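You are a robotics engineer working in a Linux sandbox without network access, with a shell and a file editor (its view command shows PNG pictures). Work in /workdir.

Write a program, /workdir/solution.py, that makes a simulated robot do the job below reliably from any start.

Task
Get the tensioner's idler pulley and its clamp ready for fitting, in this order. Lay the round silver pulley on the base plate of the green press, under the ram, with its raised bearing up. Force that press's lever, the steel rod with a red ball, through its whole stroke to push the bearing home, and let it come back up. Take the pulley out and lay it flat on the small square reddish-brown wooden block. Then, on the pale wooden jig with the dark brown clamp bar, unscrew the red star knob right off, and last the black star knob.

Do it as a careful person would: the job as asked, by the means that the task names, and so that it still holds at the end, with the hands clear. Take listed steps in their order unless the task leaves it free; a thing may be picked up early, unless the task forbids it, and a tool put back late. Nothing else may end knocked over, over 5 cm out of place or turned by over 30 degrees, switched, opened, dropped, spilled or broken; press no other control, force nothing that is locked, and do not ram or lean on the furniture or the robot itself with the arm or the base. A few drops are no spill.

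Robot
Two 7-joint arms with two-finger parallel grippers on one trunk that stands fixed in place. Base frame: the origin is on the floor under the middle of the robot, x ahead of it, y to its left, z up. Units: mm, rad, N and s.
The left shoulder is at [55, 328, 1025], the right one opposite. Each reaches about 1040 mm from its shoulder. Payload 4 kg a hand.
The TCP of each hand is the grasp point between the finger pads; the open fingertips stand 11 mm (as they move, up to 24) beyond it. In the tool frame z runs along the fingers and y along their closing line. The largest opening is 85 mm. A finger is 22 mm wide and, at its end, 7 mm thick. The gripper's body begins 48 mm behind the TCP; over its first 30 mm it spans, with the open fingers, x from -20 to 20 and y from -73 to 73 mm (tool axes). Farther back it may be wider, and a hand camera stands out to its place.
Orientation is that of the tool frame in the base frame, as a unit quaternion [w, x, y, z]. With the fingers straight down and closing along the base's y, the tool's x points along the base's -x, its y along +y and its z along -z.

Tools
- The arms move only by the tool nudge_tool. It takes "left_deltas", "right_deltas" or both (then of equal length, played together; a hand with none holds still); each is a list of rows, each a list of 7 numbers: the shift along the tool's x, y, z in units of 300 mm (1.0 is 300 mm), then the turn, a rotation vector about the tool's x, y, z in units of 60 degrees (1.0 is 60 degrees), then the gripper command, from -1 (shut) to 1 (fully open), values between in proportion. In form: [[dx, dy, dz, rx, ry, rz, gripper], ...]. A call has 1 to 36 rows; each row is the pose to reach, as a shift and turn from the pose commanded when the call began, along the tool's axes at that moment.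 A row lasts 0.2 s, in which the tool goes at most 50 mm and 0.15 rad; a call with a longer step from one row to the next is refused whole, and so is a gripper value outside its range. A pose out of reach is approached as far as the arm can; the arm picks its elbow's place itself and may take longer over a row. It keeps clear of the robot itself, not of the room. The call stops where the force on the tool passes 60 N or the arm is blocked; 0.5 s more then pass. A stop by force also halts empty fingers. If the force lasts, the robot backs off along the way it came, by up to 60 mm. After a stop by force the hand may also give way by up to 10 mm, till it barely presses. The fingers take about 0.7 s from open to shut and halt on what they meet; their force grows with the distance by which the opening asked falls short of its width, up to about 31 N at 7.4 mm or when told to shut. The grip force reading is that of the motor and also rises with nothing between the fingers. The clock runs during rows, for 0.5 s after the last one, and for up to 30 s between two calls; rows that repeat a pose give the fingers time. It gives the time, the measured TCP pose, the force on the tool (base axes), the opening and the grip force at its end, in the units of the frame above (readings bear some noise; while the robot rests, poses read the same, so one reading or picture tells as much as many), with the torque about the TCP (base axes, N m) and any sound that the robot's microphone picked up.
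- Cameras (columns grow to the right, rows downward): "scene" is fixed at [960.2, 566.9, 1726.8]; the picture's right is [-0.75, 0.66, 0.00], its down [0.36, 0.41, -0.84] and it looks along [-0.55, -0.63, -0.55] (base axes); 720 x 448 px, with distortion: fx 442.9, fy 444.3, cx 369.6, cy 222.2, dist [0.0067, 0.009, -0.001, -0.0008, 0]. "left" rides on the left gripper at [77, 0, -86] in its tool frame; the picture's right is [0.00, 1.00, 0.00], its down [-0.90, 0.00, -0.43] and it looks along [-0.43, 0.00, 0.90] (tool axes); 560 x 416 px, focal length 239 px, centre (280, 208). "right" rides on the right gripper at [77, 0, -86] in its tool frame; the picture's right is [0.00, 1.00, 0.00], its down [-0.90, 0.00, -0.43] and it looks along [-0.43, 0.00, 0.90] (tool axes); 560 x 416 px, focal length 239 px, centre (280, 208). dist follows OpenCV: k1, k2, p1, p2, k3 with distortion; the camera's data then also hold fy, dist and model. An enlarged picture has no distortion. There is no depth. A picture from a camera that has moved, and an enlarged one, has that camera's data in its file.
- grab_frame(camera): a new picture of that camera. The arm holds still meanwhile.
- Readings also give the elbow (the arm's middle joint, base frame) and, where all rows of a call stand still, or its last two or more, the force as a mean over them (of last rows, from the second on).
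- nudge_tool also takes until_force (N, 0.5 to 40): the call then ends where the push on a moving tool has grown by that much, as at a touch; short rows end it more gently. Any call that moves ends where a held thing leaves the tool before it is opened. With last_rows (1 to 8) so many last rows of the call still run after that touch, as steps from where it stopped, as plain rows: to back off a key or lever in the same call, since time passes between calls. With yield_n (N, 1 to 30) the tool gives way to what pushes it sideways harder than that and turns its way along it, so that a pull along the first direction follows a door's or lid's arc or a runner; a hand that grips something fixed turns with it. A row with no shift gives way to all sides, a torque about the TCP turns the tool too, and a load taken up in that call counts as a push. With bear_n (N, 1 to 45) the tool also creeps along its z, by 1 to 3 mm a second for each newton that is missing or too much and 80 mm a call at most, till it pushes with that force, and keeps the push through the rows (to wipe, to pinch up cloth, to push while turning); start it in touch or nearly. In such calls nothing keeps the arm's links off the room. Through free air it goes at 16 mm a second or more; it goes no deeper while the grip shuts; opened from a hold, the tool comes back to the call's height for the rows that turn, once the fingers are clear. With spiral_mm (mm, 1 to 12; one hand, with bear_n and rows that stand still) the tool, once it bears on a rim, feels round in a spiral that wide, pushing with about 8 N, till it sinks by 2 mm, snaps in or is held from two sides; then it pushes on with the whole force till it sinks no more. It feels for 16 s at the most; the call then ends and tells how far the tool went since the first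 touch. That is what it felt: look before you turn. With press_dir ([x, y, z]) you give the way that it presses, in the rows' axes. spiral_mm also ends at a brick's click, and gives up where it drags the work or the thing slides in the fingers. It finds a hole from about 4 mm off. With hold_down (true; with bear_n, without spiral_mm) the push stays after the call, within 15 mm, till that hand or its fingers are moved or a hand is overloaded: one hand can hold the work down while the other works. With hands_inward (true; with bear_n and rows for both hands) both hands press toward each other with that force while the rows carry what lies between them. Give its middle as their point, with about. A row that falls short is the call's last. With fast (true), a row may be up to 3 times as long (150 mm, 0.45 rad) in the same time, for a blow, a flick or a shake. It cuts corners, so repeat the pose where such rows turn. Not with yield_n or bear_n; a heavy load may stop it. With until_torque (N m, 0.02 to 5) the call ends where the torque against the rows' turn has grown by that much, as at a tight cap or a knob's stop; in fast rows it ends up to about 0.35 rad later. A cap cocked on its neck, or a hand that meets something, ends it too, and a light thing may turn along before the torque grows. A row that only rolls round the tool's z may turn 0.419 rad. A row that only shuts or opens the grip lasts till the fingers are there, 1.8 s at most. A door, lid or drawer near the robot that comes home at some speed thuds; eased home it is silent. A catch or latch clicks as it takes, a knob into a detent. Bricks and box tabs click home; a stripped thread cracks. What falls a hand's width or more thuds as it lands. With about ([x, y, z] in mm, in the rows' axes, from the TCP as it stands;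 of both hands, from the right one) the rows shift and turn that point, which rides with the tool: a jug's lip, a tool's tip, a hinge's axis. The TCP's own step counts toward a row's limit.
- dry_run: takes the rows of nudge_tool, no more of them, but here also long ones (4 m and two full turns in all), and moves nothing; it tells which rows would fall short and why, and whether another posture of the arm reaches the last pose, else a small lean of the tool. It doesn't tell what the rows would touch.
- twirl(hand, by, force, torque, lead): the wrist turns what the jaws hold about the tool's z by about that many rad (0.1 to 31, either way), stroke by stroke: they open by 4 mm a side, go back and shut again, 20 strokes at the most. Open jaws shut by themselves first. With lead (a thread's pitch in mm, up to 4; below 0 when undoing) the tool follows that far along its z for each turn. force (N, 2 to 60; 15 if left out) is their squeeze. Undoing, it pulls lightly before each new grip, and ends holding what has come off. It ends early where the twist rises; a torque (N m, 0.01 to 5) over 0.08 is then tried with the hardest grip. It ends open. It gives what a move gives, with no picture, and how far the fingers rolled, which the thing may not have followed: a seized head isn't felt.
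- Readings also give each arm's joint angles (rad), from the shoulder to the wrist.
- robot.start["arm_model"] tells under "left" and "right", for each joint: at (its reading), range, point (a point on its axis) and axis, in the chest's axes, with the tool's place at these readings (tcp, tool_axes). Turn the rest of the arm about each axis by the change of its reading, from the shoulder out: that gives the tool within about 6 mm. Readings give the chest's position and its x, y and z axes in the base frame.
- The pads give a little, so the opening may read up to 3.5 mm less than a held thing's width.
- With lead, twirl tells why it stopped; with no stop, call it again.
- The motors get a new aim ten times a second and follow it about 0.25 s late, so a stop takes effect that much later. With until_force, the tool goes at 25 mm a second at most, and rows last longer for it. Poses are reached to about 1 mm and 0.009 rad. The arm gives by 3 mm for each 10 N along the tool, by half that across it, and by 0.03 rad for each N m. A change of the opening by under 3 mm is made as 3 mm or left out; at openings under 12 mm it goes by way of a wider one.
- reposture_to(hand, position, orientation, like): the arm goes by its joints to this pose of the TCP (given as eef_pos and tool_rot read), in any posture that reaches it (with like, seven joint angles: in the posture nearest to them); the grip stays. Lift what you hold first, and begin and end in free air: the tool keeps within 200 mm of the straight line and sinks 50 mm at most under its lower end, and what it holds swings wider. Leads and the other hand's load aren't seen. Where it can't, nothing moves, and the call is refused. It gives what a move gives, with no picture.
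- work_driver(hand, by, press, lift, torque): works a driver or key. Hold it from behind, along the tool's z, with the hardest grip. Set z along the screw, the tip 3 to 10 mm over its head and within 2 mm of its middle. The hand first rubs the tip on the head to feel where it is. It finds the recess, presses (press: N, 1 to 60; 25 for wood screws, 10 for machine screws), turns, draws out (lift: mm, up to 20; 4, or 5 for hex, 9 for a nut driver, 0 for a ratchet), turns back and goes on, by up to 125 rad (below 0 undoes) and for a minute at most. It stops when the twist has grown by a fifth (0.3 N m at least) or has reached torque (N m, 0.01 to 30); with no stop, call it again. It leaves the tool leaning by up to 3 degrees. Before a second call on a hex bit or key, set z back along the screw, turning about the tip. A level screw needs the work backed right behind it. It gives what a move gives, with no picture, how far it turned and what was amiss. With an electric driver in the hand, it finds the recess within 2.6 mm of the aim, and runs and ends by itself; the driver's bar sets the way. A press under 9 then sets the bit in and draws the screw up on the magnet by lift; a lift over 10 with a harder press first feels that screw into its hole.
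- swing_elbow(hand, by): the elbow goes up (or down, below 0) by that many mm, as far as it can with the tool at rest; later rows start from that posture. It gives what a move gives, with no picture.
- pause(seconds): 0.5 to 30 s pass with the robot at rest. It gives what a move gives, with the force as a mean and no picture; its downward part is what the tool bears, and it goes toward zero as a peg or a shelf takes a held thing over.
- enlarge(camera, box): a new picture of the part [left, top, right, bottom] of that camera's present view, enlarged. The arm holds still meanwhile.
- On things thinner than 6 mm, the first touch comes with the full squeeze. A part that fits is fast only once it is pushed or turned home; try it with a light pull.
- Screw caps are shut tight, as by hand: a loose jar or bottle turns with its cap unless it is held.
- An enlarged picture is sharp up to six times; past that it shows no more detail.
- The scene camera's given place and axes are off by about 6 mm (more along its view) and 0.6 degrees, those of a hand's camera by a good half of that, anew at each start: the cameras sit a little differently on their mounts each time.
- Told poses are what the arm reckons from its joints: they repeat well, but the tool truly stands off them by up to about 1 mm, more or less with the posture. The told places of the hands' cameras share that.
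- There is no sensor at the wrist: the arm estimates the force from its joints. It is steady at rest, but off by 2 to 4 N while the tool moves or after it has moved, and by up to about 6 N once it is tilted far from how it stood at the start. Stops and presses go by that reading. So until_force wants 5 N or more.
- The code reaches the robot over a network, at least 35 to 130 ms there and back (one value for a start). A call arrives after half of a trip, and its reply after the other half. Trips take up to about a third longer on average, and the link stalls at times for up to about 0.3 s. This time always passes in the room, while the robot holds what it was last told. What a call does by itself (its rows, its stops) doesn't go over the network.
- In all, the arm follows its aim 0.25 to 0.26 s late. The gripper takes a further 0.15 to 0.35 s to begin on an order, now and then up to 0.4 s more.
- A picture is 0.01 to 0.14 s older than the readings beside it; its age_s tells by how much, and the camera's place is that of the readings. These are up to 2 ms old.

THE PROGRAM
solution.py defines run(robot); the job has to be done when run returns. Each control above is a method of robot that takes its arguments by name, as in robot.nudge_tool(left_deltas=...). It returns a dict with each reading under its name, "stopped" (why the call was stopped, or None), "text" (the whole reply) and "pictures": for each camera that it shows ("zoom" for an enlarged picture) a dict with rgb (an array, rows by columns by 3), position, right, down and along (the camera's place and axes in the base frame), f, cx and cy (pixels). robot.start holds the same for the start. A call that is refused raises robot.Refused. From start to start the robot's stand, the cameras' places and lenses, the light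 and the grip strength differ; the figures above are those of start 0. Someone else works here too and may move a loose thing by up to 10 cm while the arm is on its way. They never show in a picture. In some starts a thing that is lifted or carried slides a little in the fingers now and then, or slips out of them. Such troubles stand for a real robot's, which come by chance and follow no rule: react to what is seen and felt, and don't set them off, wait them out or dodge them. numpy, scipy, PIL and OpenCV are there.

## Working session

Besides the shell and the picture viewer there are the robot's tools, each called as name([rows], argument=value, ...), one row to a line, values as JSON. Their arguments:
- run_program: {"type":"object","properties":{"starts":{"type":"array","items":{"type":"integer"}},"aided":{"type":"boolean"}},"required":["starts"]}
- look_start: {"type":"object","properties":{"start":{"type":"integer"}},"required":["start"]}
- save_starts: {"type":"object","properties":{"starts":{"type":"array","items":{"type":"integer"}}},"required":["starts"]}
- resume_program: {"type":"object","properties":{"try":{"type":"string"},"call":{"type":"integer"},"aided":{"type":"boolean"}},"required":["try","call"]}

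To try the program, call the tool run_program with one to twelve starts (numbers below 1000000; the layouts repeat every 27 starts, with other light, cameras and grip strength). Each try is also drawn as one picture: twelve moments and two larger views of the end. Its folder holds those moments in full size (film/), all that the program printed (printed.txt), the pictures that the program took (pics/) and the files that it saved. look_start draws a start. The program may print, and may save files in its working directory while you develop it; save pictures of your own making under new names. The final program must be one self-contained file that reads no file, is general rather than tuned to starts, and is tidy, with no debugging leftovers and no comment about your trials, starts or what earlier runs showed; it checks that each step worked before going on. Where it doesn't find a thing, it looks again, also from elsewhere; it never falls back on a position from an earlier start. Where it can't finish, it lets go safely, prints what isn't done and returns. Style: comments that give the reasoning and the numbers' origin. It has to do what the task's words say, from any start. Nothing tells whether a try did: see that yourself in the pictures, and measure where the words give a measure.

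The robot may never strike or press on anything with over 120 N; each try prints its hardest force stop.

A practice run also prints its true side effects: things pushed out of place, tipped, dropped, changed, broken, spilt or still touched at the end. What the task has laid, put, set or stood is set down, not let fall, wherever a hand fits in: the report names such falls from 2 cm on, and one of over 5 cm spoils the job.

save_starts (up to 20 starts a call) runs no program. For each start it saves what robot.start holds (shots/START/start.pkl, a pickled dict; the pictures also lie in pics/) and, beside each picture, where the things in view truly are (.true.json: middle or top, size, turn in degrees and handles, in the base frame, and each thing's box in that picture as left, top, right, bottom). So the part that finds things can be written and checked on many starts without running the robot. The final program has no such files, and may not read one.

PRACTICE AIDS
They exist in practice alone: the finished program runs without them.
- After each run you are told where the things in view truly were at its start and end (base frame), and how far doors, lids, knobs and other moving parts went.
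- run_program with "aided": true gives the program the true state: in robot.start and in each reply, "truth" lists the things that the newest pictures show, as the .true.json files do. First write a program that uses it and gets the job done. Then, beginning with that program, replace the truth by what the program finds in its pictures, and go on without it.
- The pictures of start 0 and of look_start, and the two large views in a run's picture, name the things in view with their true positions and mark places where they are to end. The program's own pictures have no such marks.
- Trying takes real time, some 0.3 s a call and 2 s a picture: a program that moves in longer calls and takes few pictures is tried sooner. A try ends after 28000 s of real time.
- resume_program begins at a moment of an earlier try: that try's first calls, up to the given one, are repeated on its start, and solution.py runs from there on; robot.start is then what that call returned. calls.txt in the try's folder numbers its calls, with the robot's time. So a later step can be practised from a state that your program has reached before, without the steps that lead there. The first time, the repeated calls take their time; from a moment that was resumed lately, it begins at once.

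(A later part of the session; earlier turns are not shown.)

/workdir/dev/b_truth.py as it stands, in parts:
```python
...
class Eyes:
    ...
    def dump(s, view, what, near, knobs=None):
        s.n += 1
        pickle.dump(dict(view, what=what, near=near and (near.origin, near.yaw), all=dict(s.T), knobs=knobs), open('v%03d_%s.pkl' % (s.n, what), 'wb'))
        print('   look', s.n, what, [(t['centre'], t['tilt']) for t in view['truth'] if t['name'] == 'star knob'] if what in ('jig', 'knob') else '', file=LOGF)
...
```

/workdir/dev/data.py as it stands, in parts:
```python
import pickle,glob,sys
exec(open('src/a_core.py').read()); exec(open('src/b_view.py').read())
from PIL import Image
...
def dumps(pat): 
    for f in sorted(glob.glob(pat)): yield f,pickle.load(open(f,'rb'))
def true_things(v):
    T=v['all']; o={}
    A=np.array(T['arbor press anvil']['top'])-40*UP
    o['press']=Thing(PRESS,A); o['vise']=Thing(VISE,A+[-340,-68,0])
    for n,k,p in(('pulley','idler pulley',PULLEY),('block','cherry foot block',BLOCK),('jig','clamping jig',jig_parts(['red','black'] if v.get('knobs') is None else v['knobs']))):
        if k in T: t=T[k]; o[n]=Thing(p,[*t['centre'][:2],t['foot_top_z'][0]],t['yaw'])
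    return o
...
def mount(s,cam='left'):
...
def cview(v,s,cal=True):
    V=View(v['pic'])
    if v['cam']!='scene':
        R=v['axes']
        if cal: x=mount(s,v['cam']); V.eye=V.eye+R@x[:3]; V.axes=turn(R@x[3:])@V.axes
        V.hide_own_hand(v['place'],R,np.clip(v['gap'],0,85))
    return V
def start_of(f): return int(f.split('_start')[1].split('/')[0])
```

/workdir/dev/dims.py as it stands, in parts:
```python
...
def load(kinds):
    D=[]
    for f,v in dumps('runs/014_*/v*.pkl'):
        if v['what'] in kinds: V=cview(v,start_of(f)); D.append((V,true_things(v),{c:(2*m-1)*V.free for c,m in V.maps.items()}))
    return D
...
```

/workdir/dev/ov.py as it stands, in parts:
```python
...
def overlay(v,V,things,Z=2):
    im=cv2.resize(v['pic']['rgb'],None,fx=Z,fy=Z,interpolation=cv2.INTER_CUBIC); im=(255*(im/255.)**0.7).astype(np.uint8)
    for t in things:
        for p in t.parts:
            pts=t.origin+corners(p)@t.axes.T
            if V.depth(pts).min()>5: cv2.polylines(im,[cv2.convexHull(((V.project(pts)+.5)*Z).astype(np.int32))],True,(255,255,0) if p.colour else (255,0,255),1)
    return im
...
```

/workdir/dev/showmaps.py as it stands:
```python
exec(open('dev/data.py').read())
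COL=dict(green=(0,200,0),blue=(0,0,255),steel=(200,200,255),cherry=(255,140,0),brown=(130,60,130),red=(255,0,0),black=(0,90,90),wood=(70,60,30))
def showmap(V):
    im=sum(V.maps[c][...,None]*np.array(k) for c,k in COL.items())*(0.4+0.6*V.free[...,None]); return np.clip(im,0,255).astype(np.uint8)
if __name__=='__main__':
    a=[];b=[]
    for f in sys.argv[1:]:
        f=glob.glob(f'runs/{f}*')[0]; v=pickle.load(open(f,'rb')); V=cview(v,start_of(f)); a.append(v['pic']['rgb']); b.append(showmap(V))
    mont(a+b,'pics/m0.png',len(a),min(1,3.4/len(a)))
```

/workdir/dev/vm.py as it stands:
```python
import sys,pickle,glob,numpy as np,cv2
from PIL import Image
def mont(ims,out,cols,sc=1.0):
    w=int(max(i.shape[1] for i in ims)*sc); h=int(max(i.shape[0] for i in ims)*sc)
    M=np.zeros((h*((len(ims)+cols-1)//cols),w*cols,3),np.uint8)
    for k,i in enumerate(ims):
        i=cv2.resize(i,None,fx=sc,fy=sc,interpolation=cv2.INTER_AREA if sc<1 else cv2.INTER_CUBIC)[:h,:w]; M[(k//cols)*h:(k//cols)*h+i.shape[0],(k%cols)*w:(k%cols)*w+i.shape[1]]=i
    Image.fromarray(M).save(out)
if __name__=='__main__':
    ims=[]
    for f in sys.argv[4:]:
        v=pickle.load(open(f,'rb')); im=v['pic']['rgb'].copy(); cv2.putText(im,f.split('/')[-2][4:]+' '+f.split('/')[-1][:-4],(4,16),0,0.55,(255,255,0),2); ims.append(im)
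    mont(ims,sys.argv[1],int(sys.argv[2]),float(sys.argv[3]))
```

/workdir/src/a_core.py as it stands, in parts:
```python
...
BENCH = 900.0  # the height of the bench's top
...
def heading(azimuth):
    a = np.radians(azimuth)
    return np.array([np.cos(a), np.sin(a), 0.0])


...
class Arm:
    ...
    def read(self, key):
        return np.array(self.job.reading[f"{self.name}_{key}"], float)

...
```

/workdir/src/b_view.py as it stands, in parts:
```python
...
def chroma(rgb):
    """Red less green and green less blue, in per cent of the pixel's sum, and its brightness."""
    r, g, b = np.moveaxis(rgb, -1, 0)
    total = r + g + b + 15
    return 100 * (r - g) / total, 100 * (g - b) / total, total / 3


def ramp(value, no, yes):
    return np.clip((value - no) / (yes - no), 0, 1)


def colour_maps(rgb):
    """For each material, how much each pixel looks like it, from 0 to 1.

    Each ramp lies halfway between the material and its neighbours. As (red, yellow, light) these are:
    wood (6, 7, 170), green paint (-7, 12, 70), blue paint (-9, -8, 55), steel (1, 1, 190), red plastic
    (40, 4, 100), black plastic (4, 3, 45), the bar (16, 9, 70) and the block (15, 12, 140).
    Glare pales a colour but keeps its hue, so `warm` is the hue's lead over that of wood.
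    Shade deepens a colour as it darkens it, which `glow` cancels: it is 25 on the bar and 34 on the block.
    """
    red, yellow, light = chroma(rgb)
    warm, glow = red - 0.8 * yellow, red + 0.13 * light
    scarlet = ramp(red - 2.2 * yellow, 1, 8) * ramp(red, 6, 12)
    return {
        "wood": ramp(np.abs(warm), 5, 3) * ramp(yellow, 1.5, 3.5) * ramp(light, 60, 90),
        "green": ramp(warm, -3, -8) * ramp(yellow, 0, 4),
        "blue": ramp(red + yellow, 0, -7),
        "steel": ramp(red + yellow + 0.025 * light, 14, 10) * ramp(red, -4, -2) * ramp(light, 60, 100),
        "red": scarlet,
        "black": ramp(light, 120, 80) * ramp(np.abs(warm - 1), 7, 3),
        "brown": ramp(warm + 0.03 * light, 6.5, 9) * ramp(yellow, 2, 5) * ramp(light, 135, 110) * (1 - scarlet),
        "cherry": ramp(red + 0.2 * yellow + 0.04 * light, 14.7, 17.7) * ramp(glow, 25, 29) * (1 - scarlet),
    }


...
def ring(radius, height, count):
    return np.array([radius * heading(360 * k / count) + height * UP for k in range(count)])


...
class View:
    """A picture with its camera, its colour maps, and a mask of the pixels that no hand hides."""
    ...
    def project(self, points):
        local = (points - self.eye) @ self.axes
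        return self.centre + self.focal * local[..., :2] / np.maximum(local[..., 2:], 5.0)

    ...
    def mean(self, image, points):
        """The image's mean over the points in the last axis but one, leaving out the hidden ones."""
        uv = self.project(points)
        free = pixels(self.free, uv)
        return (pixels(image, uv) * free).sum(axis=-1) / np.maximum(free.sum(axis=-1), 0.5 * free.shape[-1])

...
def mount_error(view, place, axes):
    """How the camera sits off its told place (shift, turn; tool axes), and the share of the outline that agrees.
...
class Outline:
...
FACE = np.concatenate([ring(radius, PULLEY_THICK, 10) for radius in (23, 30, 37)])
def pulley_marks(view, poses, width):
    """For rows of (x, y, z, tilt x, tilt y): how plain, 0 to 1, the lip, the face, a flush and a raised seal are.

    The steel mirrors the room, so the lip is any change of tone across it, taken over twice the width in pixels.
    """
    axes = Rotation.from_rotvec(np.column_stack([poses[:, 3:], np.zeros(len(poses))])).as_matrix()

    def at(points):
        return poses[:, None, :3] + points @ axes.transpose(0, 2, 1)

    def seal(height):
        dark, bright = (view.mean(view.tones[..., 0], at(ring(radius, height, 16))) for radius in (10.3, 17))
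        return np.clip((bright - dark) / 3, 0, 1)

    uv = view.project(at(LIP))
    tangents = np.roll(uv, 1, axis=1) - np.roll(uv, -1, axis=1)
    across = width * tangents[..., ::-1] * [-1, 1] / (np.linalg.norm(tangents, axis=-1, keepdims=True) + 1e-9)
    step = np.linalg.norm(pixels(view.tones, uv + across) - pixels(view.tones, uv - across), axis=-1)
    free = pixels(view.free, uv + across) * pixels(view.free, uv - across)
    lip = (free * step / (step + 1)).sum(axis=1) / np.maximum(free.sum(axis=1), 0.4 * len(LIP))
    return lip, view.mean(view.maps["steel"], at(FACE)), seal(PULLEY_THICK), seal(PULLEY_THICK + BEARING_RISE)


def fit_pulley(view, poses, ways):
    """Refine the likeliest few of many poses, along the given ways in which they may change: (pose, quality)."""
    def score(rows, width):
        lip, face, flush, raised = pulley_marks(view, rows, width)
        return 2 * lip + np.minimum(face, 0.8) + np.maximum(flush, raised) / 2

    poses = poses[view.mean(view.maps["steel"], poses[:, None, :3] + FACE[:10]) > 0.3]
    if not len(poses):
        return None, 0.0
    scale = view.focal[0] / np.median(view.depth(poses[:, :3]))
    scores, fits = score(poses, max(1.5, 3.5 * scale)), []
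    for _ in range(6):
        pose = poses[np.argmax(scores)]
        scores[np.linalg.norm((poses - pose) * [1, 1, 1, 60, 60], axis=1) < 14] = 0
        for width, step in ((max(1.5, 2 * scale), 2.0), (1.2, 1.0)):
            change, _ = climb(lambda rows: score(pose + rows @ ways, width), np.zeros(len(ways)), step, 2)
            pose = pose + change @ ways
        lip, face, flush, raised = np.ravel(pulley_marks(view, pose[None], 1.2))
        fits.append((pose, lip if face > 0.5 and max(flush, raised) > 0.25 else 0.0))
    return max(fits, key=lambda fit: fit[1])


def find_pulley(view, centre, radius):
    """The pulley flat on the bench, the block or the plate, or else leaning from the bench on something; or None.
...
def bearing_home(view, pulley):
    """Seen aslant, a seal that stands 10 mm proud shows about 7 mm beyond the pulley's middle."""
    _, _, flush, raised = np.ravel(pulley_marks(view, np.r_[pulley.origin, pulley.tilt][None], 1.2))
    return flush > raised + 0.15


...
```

```bash
cd /workdir && cat > dev/t8.py <<'EOF'
exec(open('dev/data.py').read())
import time
R=[]
for f,v in [*dumps('runs/014_*/v00[4589]*.pkl'),*dumps('runs/013_*/v*_pulley.pkl')][int(sys.argv[1])::2]:
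    s=start_of(f)
    if v['held'] or 'idler pulley' not in [t['name'] for t in v['truth']]: continue
    if 'arbor press anvil' not in v['all']: v['all']['arbor press anvil']={'top':[730,-10,940]}
    T=true_things(v); V=cview(v,s); P=T['pulley'].origin; t0=time.time(); d=np.linalg.norm(P-V.eye)
    if np.linalg.norm(P-v['place'])<35: continue
    p=find_pulley(V,T['press'].origin if d>300 else P+[30,20,0],400 if d>300 else 140); dt=time.time()-t0
    n=int(f.split('/v')[1][:3]); lev=[int(g.split('/v')[1][:3]) for g in glob.glob(f'runs/013_start{s}/v*_lever.pkl')]
    home='013' in f and n>max(lev)
    tm=np.ravel(pulley_marks(V,np.r_[P,0,0][None],1.2))
    if p is None or np.linalg.norm(p.origin-P)>(2.5 if d<300 else 10) or (d<300 and bearing_home(V,p)!=home): print(f[5:-11],'d %d'%d,p and ((p.origin-P).round(),p.tilt,np.ravel(pulley_marks(V,np.r_[p.origin,p.tilt][None],1.2))),'true',tm)
    elif p: R.append([d,*np.ravel(pulley_marks(V,np.r_[p.origin,p.tilt][None],1.2)),dt])
R=np.array(R)
for near in (True,False):
    X=R[(R[:,0]<300)==near]; print(near,len(X),'lip',np.percentile(X[:,1],[0,5,50]),'face',np.percentile(X[:,2],[0,5,50]),'seal',np.percentile(X[:,3:5].max(1),[0,5,50]),'t %.1f'%X[:,5].mean())
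EOF
(python dev/t8.py 0 > /tmp/o0 2>&1 & python dev/t8.py 1 > /tmp/o1 2>&1; wait); cat /tmp/o0 /tmp/o1; python dev/showmaps.py 014_start17/v008 014_start17/v009 014_start17/v005
```

```text
014_start17/v004_o d 590 (array([ 230., -362.,   40.]), array([0., 0.]), array([0.55, 0.56, 1.  , 0.  ], dtype=float32)) true [0.23 0.85 0.09 0.16]
014_start17/v008 d 157 None true [0.33 0.62 0.29 0.58]
013_start5/v017 d 584 (array([-374.,  -23.,  -14.]), array([0.67, 0.45]), array([0.65, 0.59, 1.  , 0.  ], dtype=float32)) true [0. 0. 0. 0.]
013_start7/v016 d 587 (array([-239.,   12.,   -8.]), array([ 0.57, -0.65]), array([0.74, 0.52, 1.  , 0.  ], dtype=float32)) true [0. 0. 0. 0.]
True 29 lip [0.56 0.57 0.66] face [0.89 0.9  1.  ] seal [0.51 0.56 0.92] t 0.1
False 16 lip [0.57 0.58 0.62] face [0.93 0.98 1.  ] seal [0.35 0.36 0.44] t 0.2
014_start17/v00 d 351 None true [0.25 0.94 0.15 0.16]
014_start27/v005 d 496 (array([ 388., -320.,   40.]), array([0., 0.]), array([0.65, 0.7 , 1.  , 0.  ], dtype=float32)) true [0.59 1.   0.01 0.2 ]
014_start31/v005 d 493 (array([ 373., -332.,   40.]), array([0., 0.]), array([0.59, 0.54, 1.  , 0.  ], dtype=float32)) true [0.53 0.97 0.48 0.13]
013_start1/v016 d 685 None true [0. 0. 0. 0.]
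013_start2/v016 d 584 None true [0. 0. 0. 0.]
013_start24/v016 d 642 None true [0. 0. 0. 0.]
013_start3/v016 d 620 None true [0. 0. 0. 0.]
True 19 lip [0.57 0.57 0.66] face [0.86 0.9  1.  ] seal [0.66 0.67 0.9 ] t 0.1
False 22 lip [0.49 0.53 0.62] face [0.97 0.99 1.  ] seal [0.45 0.45 0.58] t 0.4
```

View /workdir/pics/m0.png

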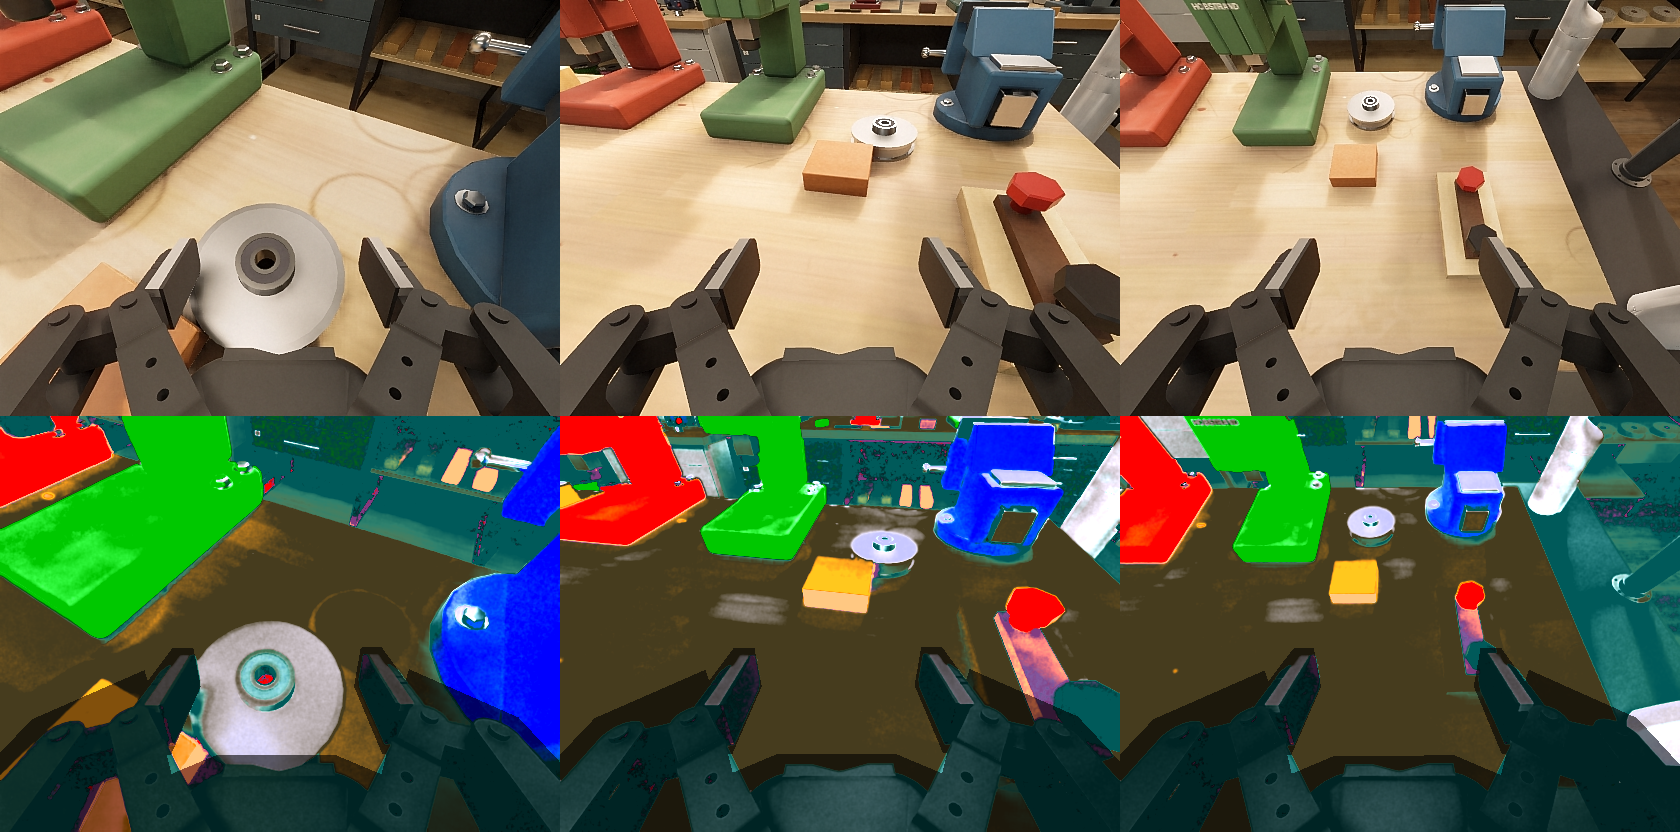

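```bash
cd /workdir && cat > /tmp/a.py <<'EOF'
exec(open('dev/ov.py').read().split("if __name__")[0])
print(mount(17),_MOUNT)
ims=[]
for n in(4,5,8,9):
    f=glob.glob('runs/014_start17/v%03d*'%n)[0]; v=pickle.load(open(f,'rb')); t=v['all']['idler pulley']; print(n,t['centre'],t['tilt'],t['foot_top_z'],mount_error(View(v['pic']),v['place'],v['axes']))
    if 'arbor press anvil' not in v['all']: v['all']['arbor press anvil']={'top':[730,-10,940]}
    V=cview(v,17); T=true_things(v); im=overlay(v,V,[T['block']],3)
    for p in V.project(T['pulley'].origin+LIP): cv2.circle(im,tuple(((p+.5)*3).astype(int)),1,(255,0,0),-1)
    c=(V.project(T['pulley'].origin)*3).astype(int); ims.append(im[max(c[1]-280,0):c[1]+200,max(c[0]-250,0):c[0]+250])
mont(ims,'pics/m0.png',4,0.8)
EOF
python /tmp/a.py
```

```text
[-2.67  0.61 -6.02 -0.   -0.01  0.  ] {(17, 'left'): (array([-2.67,  0.61, -6.02, -0.  , -0.01,  0.  ]), 0.9375)}
4 [570.0, -25.0, 911.0] 0 [900.0, 922.0] (array([-1.48, -0.11, -6.29, -0.  , -0.01,  0.  ]), 0.8229166666666666)
5 [570.0, -25.0, 911.0] 0 [900.0, 922.0] (array([-2.3 , -0.72, -5.92, -0.  , -0.  ,  0.  ]), 0.7708333333333334)
8 [544.0, 31.0, 911.0] 0 [900.0, 922.0] (array([-1.31, -0.85, -6.22, -0.01, -0.01,  0.  ]), 0.6354166666666666)
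9 [544.0, 31.0, 911.0] 0 [900.0, 922.0] (array([-1.49, -0.13, -5.68, -0.  , -0.01,  0.  ]), 0.8645833333333334)
```

View /workdir/pics/m0.png

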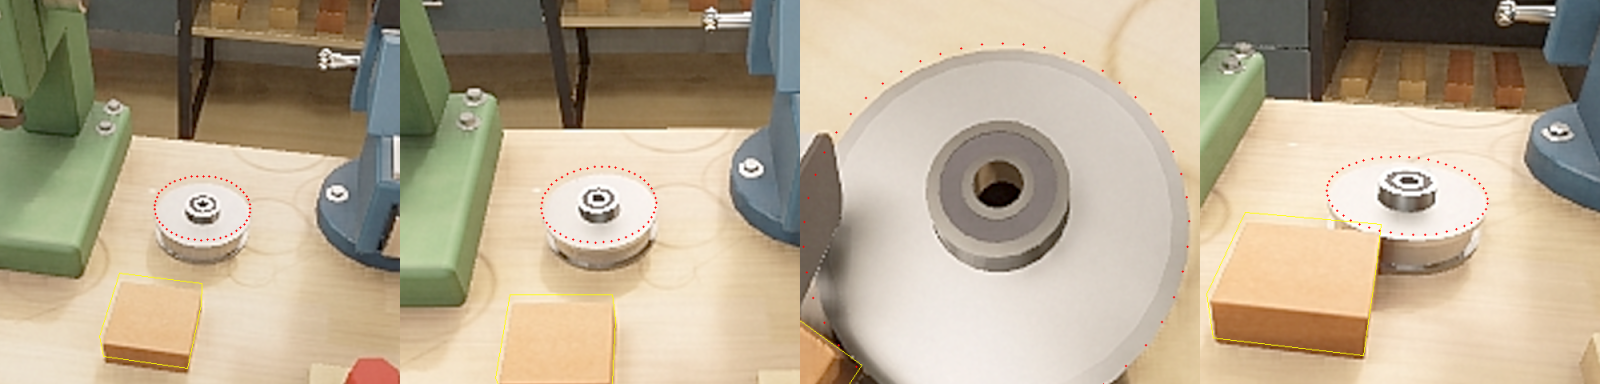

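```bash
cd /workdir && cat > /tmp/a.py <<'EOF'
exec(open('dev/data.py').read())
for n in(4,5,8,9):
    f=glob.glob('runs/014_start17/v%03d*'%n)[0]; v=pickle.load(open(f,'rb'))
    if 'arbor press anvil' not in v['all']: v['all']['arbor press anvil']={'top':[730,-10,940]}
    V=cview(v,17); T=true_things(v); P=T['pulley'].origin
    g=np.array([[P[0]+x,P[1]+y,900,0,0] for x in np.arange(-12,13,.5) for y in np.arange(-12,13,.5)])
    m=np.array(pulley_marks(V,g,1.2)); k=m[0].argmax(); print(n,g[k,:2]-P[:2],m[:,k], fit_pulley(V,g[::37],np.eye(5)[:2]))
    uv=V.project(g[k,:3]+FACE).astype(int); c=np.array(chroma(V.rgb[uv[:,1],uv[:,0]])); print('  face',np.percentile(c,[10,50,90],axis=1).T.round(1).tolist())
    uv=V.project(g[k,:3]+ring(52,20,30)).astype(int); c=np.array(chroma(V.rgb[uv[:,1],uv[:,0]])); print('  out',np.percentile(c,[10,50,90],axis=1).T.round(1).tolist(), np.median(v['pic']['rgb'][uv[:,1],uv[:,0]],axis=0))
EOF
python /tmp/a.py
```

```text
4 [-1.5  9. ] [0.54 1.   0.38 0.42] (array([567.75, -14.25, 900.  ,   0.  ,   0.  ]), np.float32(0.529962))
  face [[1.8, 1.9, 2.3], [1.5, 1.9, 2.4], [195.3, 202.0, 207.4]]
  out [[4.0, 4.7, 8.3], [5.1, 5.9, 8.5], [107.4, 181.0, 186.9]] [220.  194.  162.5]
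5 [-1.5  8. ] [0.53 1.   0.46 0.42] (array([569.25, -16.25, 900.  ,   0.  ,   0.  ]), np.float32(0.5262634))
  face [[1.9, 2.1, 2.4], [1.6, 2.0, 2.5], [187.1, 198.0, 205.8]]
  out [[4.3, 5.0, 8.8], [5.0, 6.1, 8.9], [94.7, 179.7, 185.5]] [237.  211.  176.5]
8 [-1.  2.] [0.45 0.61 0.39 0.53] (array([542.5 ,  32.75, 900.  ,   0.  ,   0.  ]), np.float32(0.4442844))
  face [[3.3, 3.7, 3.9], [3.3, 3.9, 4.4], [148.4, 161.4, 184.4]]
  out [[5.0, 5.6, 8.4], [5.6, 7.5, 10.7], [60.6, 154.3, 177.6]] [213. 182. 132.]
9 [-0.5  5.5] [0.47 1.   0.28 0.29] (array([543.25,  38.75, 900.  ,   0.  ,   0.  ]), np.float32(0.44363102))
  face [[1.9, 2.0, 2.6], [1.5, 1.6, 2.6], [151.8, 202.4, 204.1]]
  out [[3.4, 3.9, 9.6], [4.1, 5.0, 8.8], [112.2, 187.9, 193.0]] [247.  226.5 195. ]
```

```bash
cd /workdir && python - <<'EOF'
s=open('src/b_view.py').read()
s=s.replace('ramp(red + yellow + 0.025 * light, 14, 10)','ramp(red + yellow + 0.025 * light, 14.5, 11.5)')
s=s.replace('step / (step + 1))','step / (step + 0.7))')
s=s.replace('lip if face > 0.5 and max(flush, raised) > 0.25 else 0.0','lip if face > 0.78 and max(flush, raised) > 0.2 else 0.0')
open('src/b_view.py','w').write(s)
EOF
cat > dev/t9.py <<'EOF'
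exec(open('dev/data.py').read())
R=[]
for f,v in [*dumps('runs/014_*/v00[4589]*.pkl'),*dumps('runs/014_*/v01*.pkl'),*dumps('runs/013_*/v*_pulley.pkl'),*dumps('runs/013_*/v*_block.pkl')][int(sys.argv[1])::2]:
    s=start_of(f)
    if v['held'] or 'idler pulley' not in v['all']: continue
    if 'arbor press anvil' not in v['all']: v['all']['arbor press anvil']={'top':[730,-10,940]}
    T=true_things(v); V=cview(v,s); P=T['pulley'].origin; d=np.linalg.norm(P-V.eye)
    if np.linalg.norm(P-v['place'])<35: continue
    c=T['press'].at(-120,60,0); span=np.arange(-280,281,5.); pl=np.array([(c[0]+x,c[1]+y) for x in span for y in span if np.hypot(x,y)<280])
    def grid(st,pl): return np.concatenate([np.column_stack([pl,np.tile(k,(len(pl),1))]) for k in st])
    G=grid([(BENCH+t,0,0) for t in(0,25,40)],pl); near=np.linalg.norm(G[:,:3]-P,axis=1)<22
    p,q=fit_pulley(V,G[near],np.eye(5)[:2]); p2,q2=fit_pulley(V,G[(np.abs(G[:,2]-P[2])>5)|~(np.linalg.norm(G[:,:3]-P,axis=1)<40)],np.eye(5)[:2])
    q3=0;p3=None
    if d<300:
        st=[(BENCH+40*np.sin(t),*(t*heading(a)[:2])) for t in np.radians([15,28,41,54]) for a in range(0,360,20)]
        p3,q3=fit_pulley(V,grid(st,pl[np.linalg.norm(pl-P[:2],axis=1)<70]),np.diag([1,1,1,1/30,1/30]))
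    R.append((f[5:-4],d,q,p is not None and np.linalg.norm(p[:3]-P),q2,p2 is not None and np.linalg.norm(p2[:3]-P),q3,p3 is not None and np.linalg.norm(p3[:3]-P),p3 is not None and np.linalg.norm(p3[3:])))
pickle.dump(R,open('/tmp/r%s.pkl'%sys.argv[1],'wb'))
EOF
cat > dev/t9s.py <<'EOF'
import pickle,numpy as np
np.set_printoptions(precision=2,suppress=True,linewidth=200)
R=sum((pickle.load(open(f'/tmp/r{k}.pkl','rb')) for k in(0,1)),[]); X=np.array([r[1:] for r in R],float)
for near in(True,False):
    Y=X[((X[:,0]<300)==near)&(X[:,1]>0)]; print(near,len(Y),'q',np.percentile(Y[:,1],[0,5,25,50]),'err',np.percentile(Y[:,2],[50,95,100]),'wrong',np.percentile(Y[:,3],[50,95,100]),'margin',np.percentile(Y[:,1]-Y[:,3],[0,5,50]))
for r,x in zip(R,X):
    if (x[3]>x[1]-0.03 and x[3]>0) or (x[5]>x[1]-0.03 and x[6]>4 and x[5]>0) or (x[1]<0.55 and x[0]<300): print(r[0],x)
EOF
time (python dev/t9.py 0 & python dev/t9.py 1; wait); python dev/t9s.py
```

```text
True 57 q [0.53 0.65 0.68 0.71] err [0.79 1.95 2.3 ] wrong [0.38 0.51 0.52] margin [0.17 0.23 0.35]
False 57 q [0.49 0.6  0.68 0.7 ] err [ 2.57  8.88 10.98] wrong [0.58 0.67 0.69] margin [0.03 0.05 0.15]
014_start17/v008_pulley [157.64   0.53   2.3    0.    47.17   0.6    1.43   0.06]
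014_start31/v004_overview [704.24   0.66   5.26   0.63  44.65   0.     0.     0.  ]
014_start10/v012_jig [278.61   0.     0.     0.   203.91   0.     0.     0.  ]
014_start15/v012_jig [275.59   0.     0.     0.   204.04   0.     0.     0.  ]
014_start17/v011_jig [262.15   0.     0.     0.   147.84   0.     0.     0.  ]
014_start20/v012_jig [278.19   0.     0.     0.   220.93   0.     0.     0.  ]
014_start26/v011_jig [254.79   0.     0.     0.     0.     0.     0.     0.  ]
014_start27/v012_jig [273.49   0.     0.     0.   213.51   0.     0.     0.  ]
014_start31/v012_jig [273.78   0.     0.     0.   214.65   0.    66.39   0.84]
014_start39/v012_jig [279.72   0.     0.     0.   206.93   0.     0.     0.  ]
013_start7/v016_pulley [587.27   0.     0.     0.36 241.37   0.     0.     0.  ]
014_start26/v012_jig [233.77   0.68   1.12   0.51  48.43   0.71  16.05   0.12]
014_start28/v012_jig [272.72   0.     0.     0.   191.33   0.     0.     0.  ]
014_start31/v011_jig [299.78   0.     0.     0.     0.     0.     0.     0.  ]
014_start35/v012_jig [266.87   0.     0.     0.   215.29   0.     0.     0.  ]
014_start9/v012_jig [276.24   0.     0.     0.   212.34   0.     0.     0.  ]
real	0m48.342s
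user	1m18.776s
sys	0m4.098s
```

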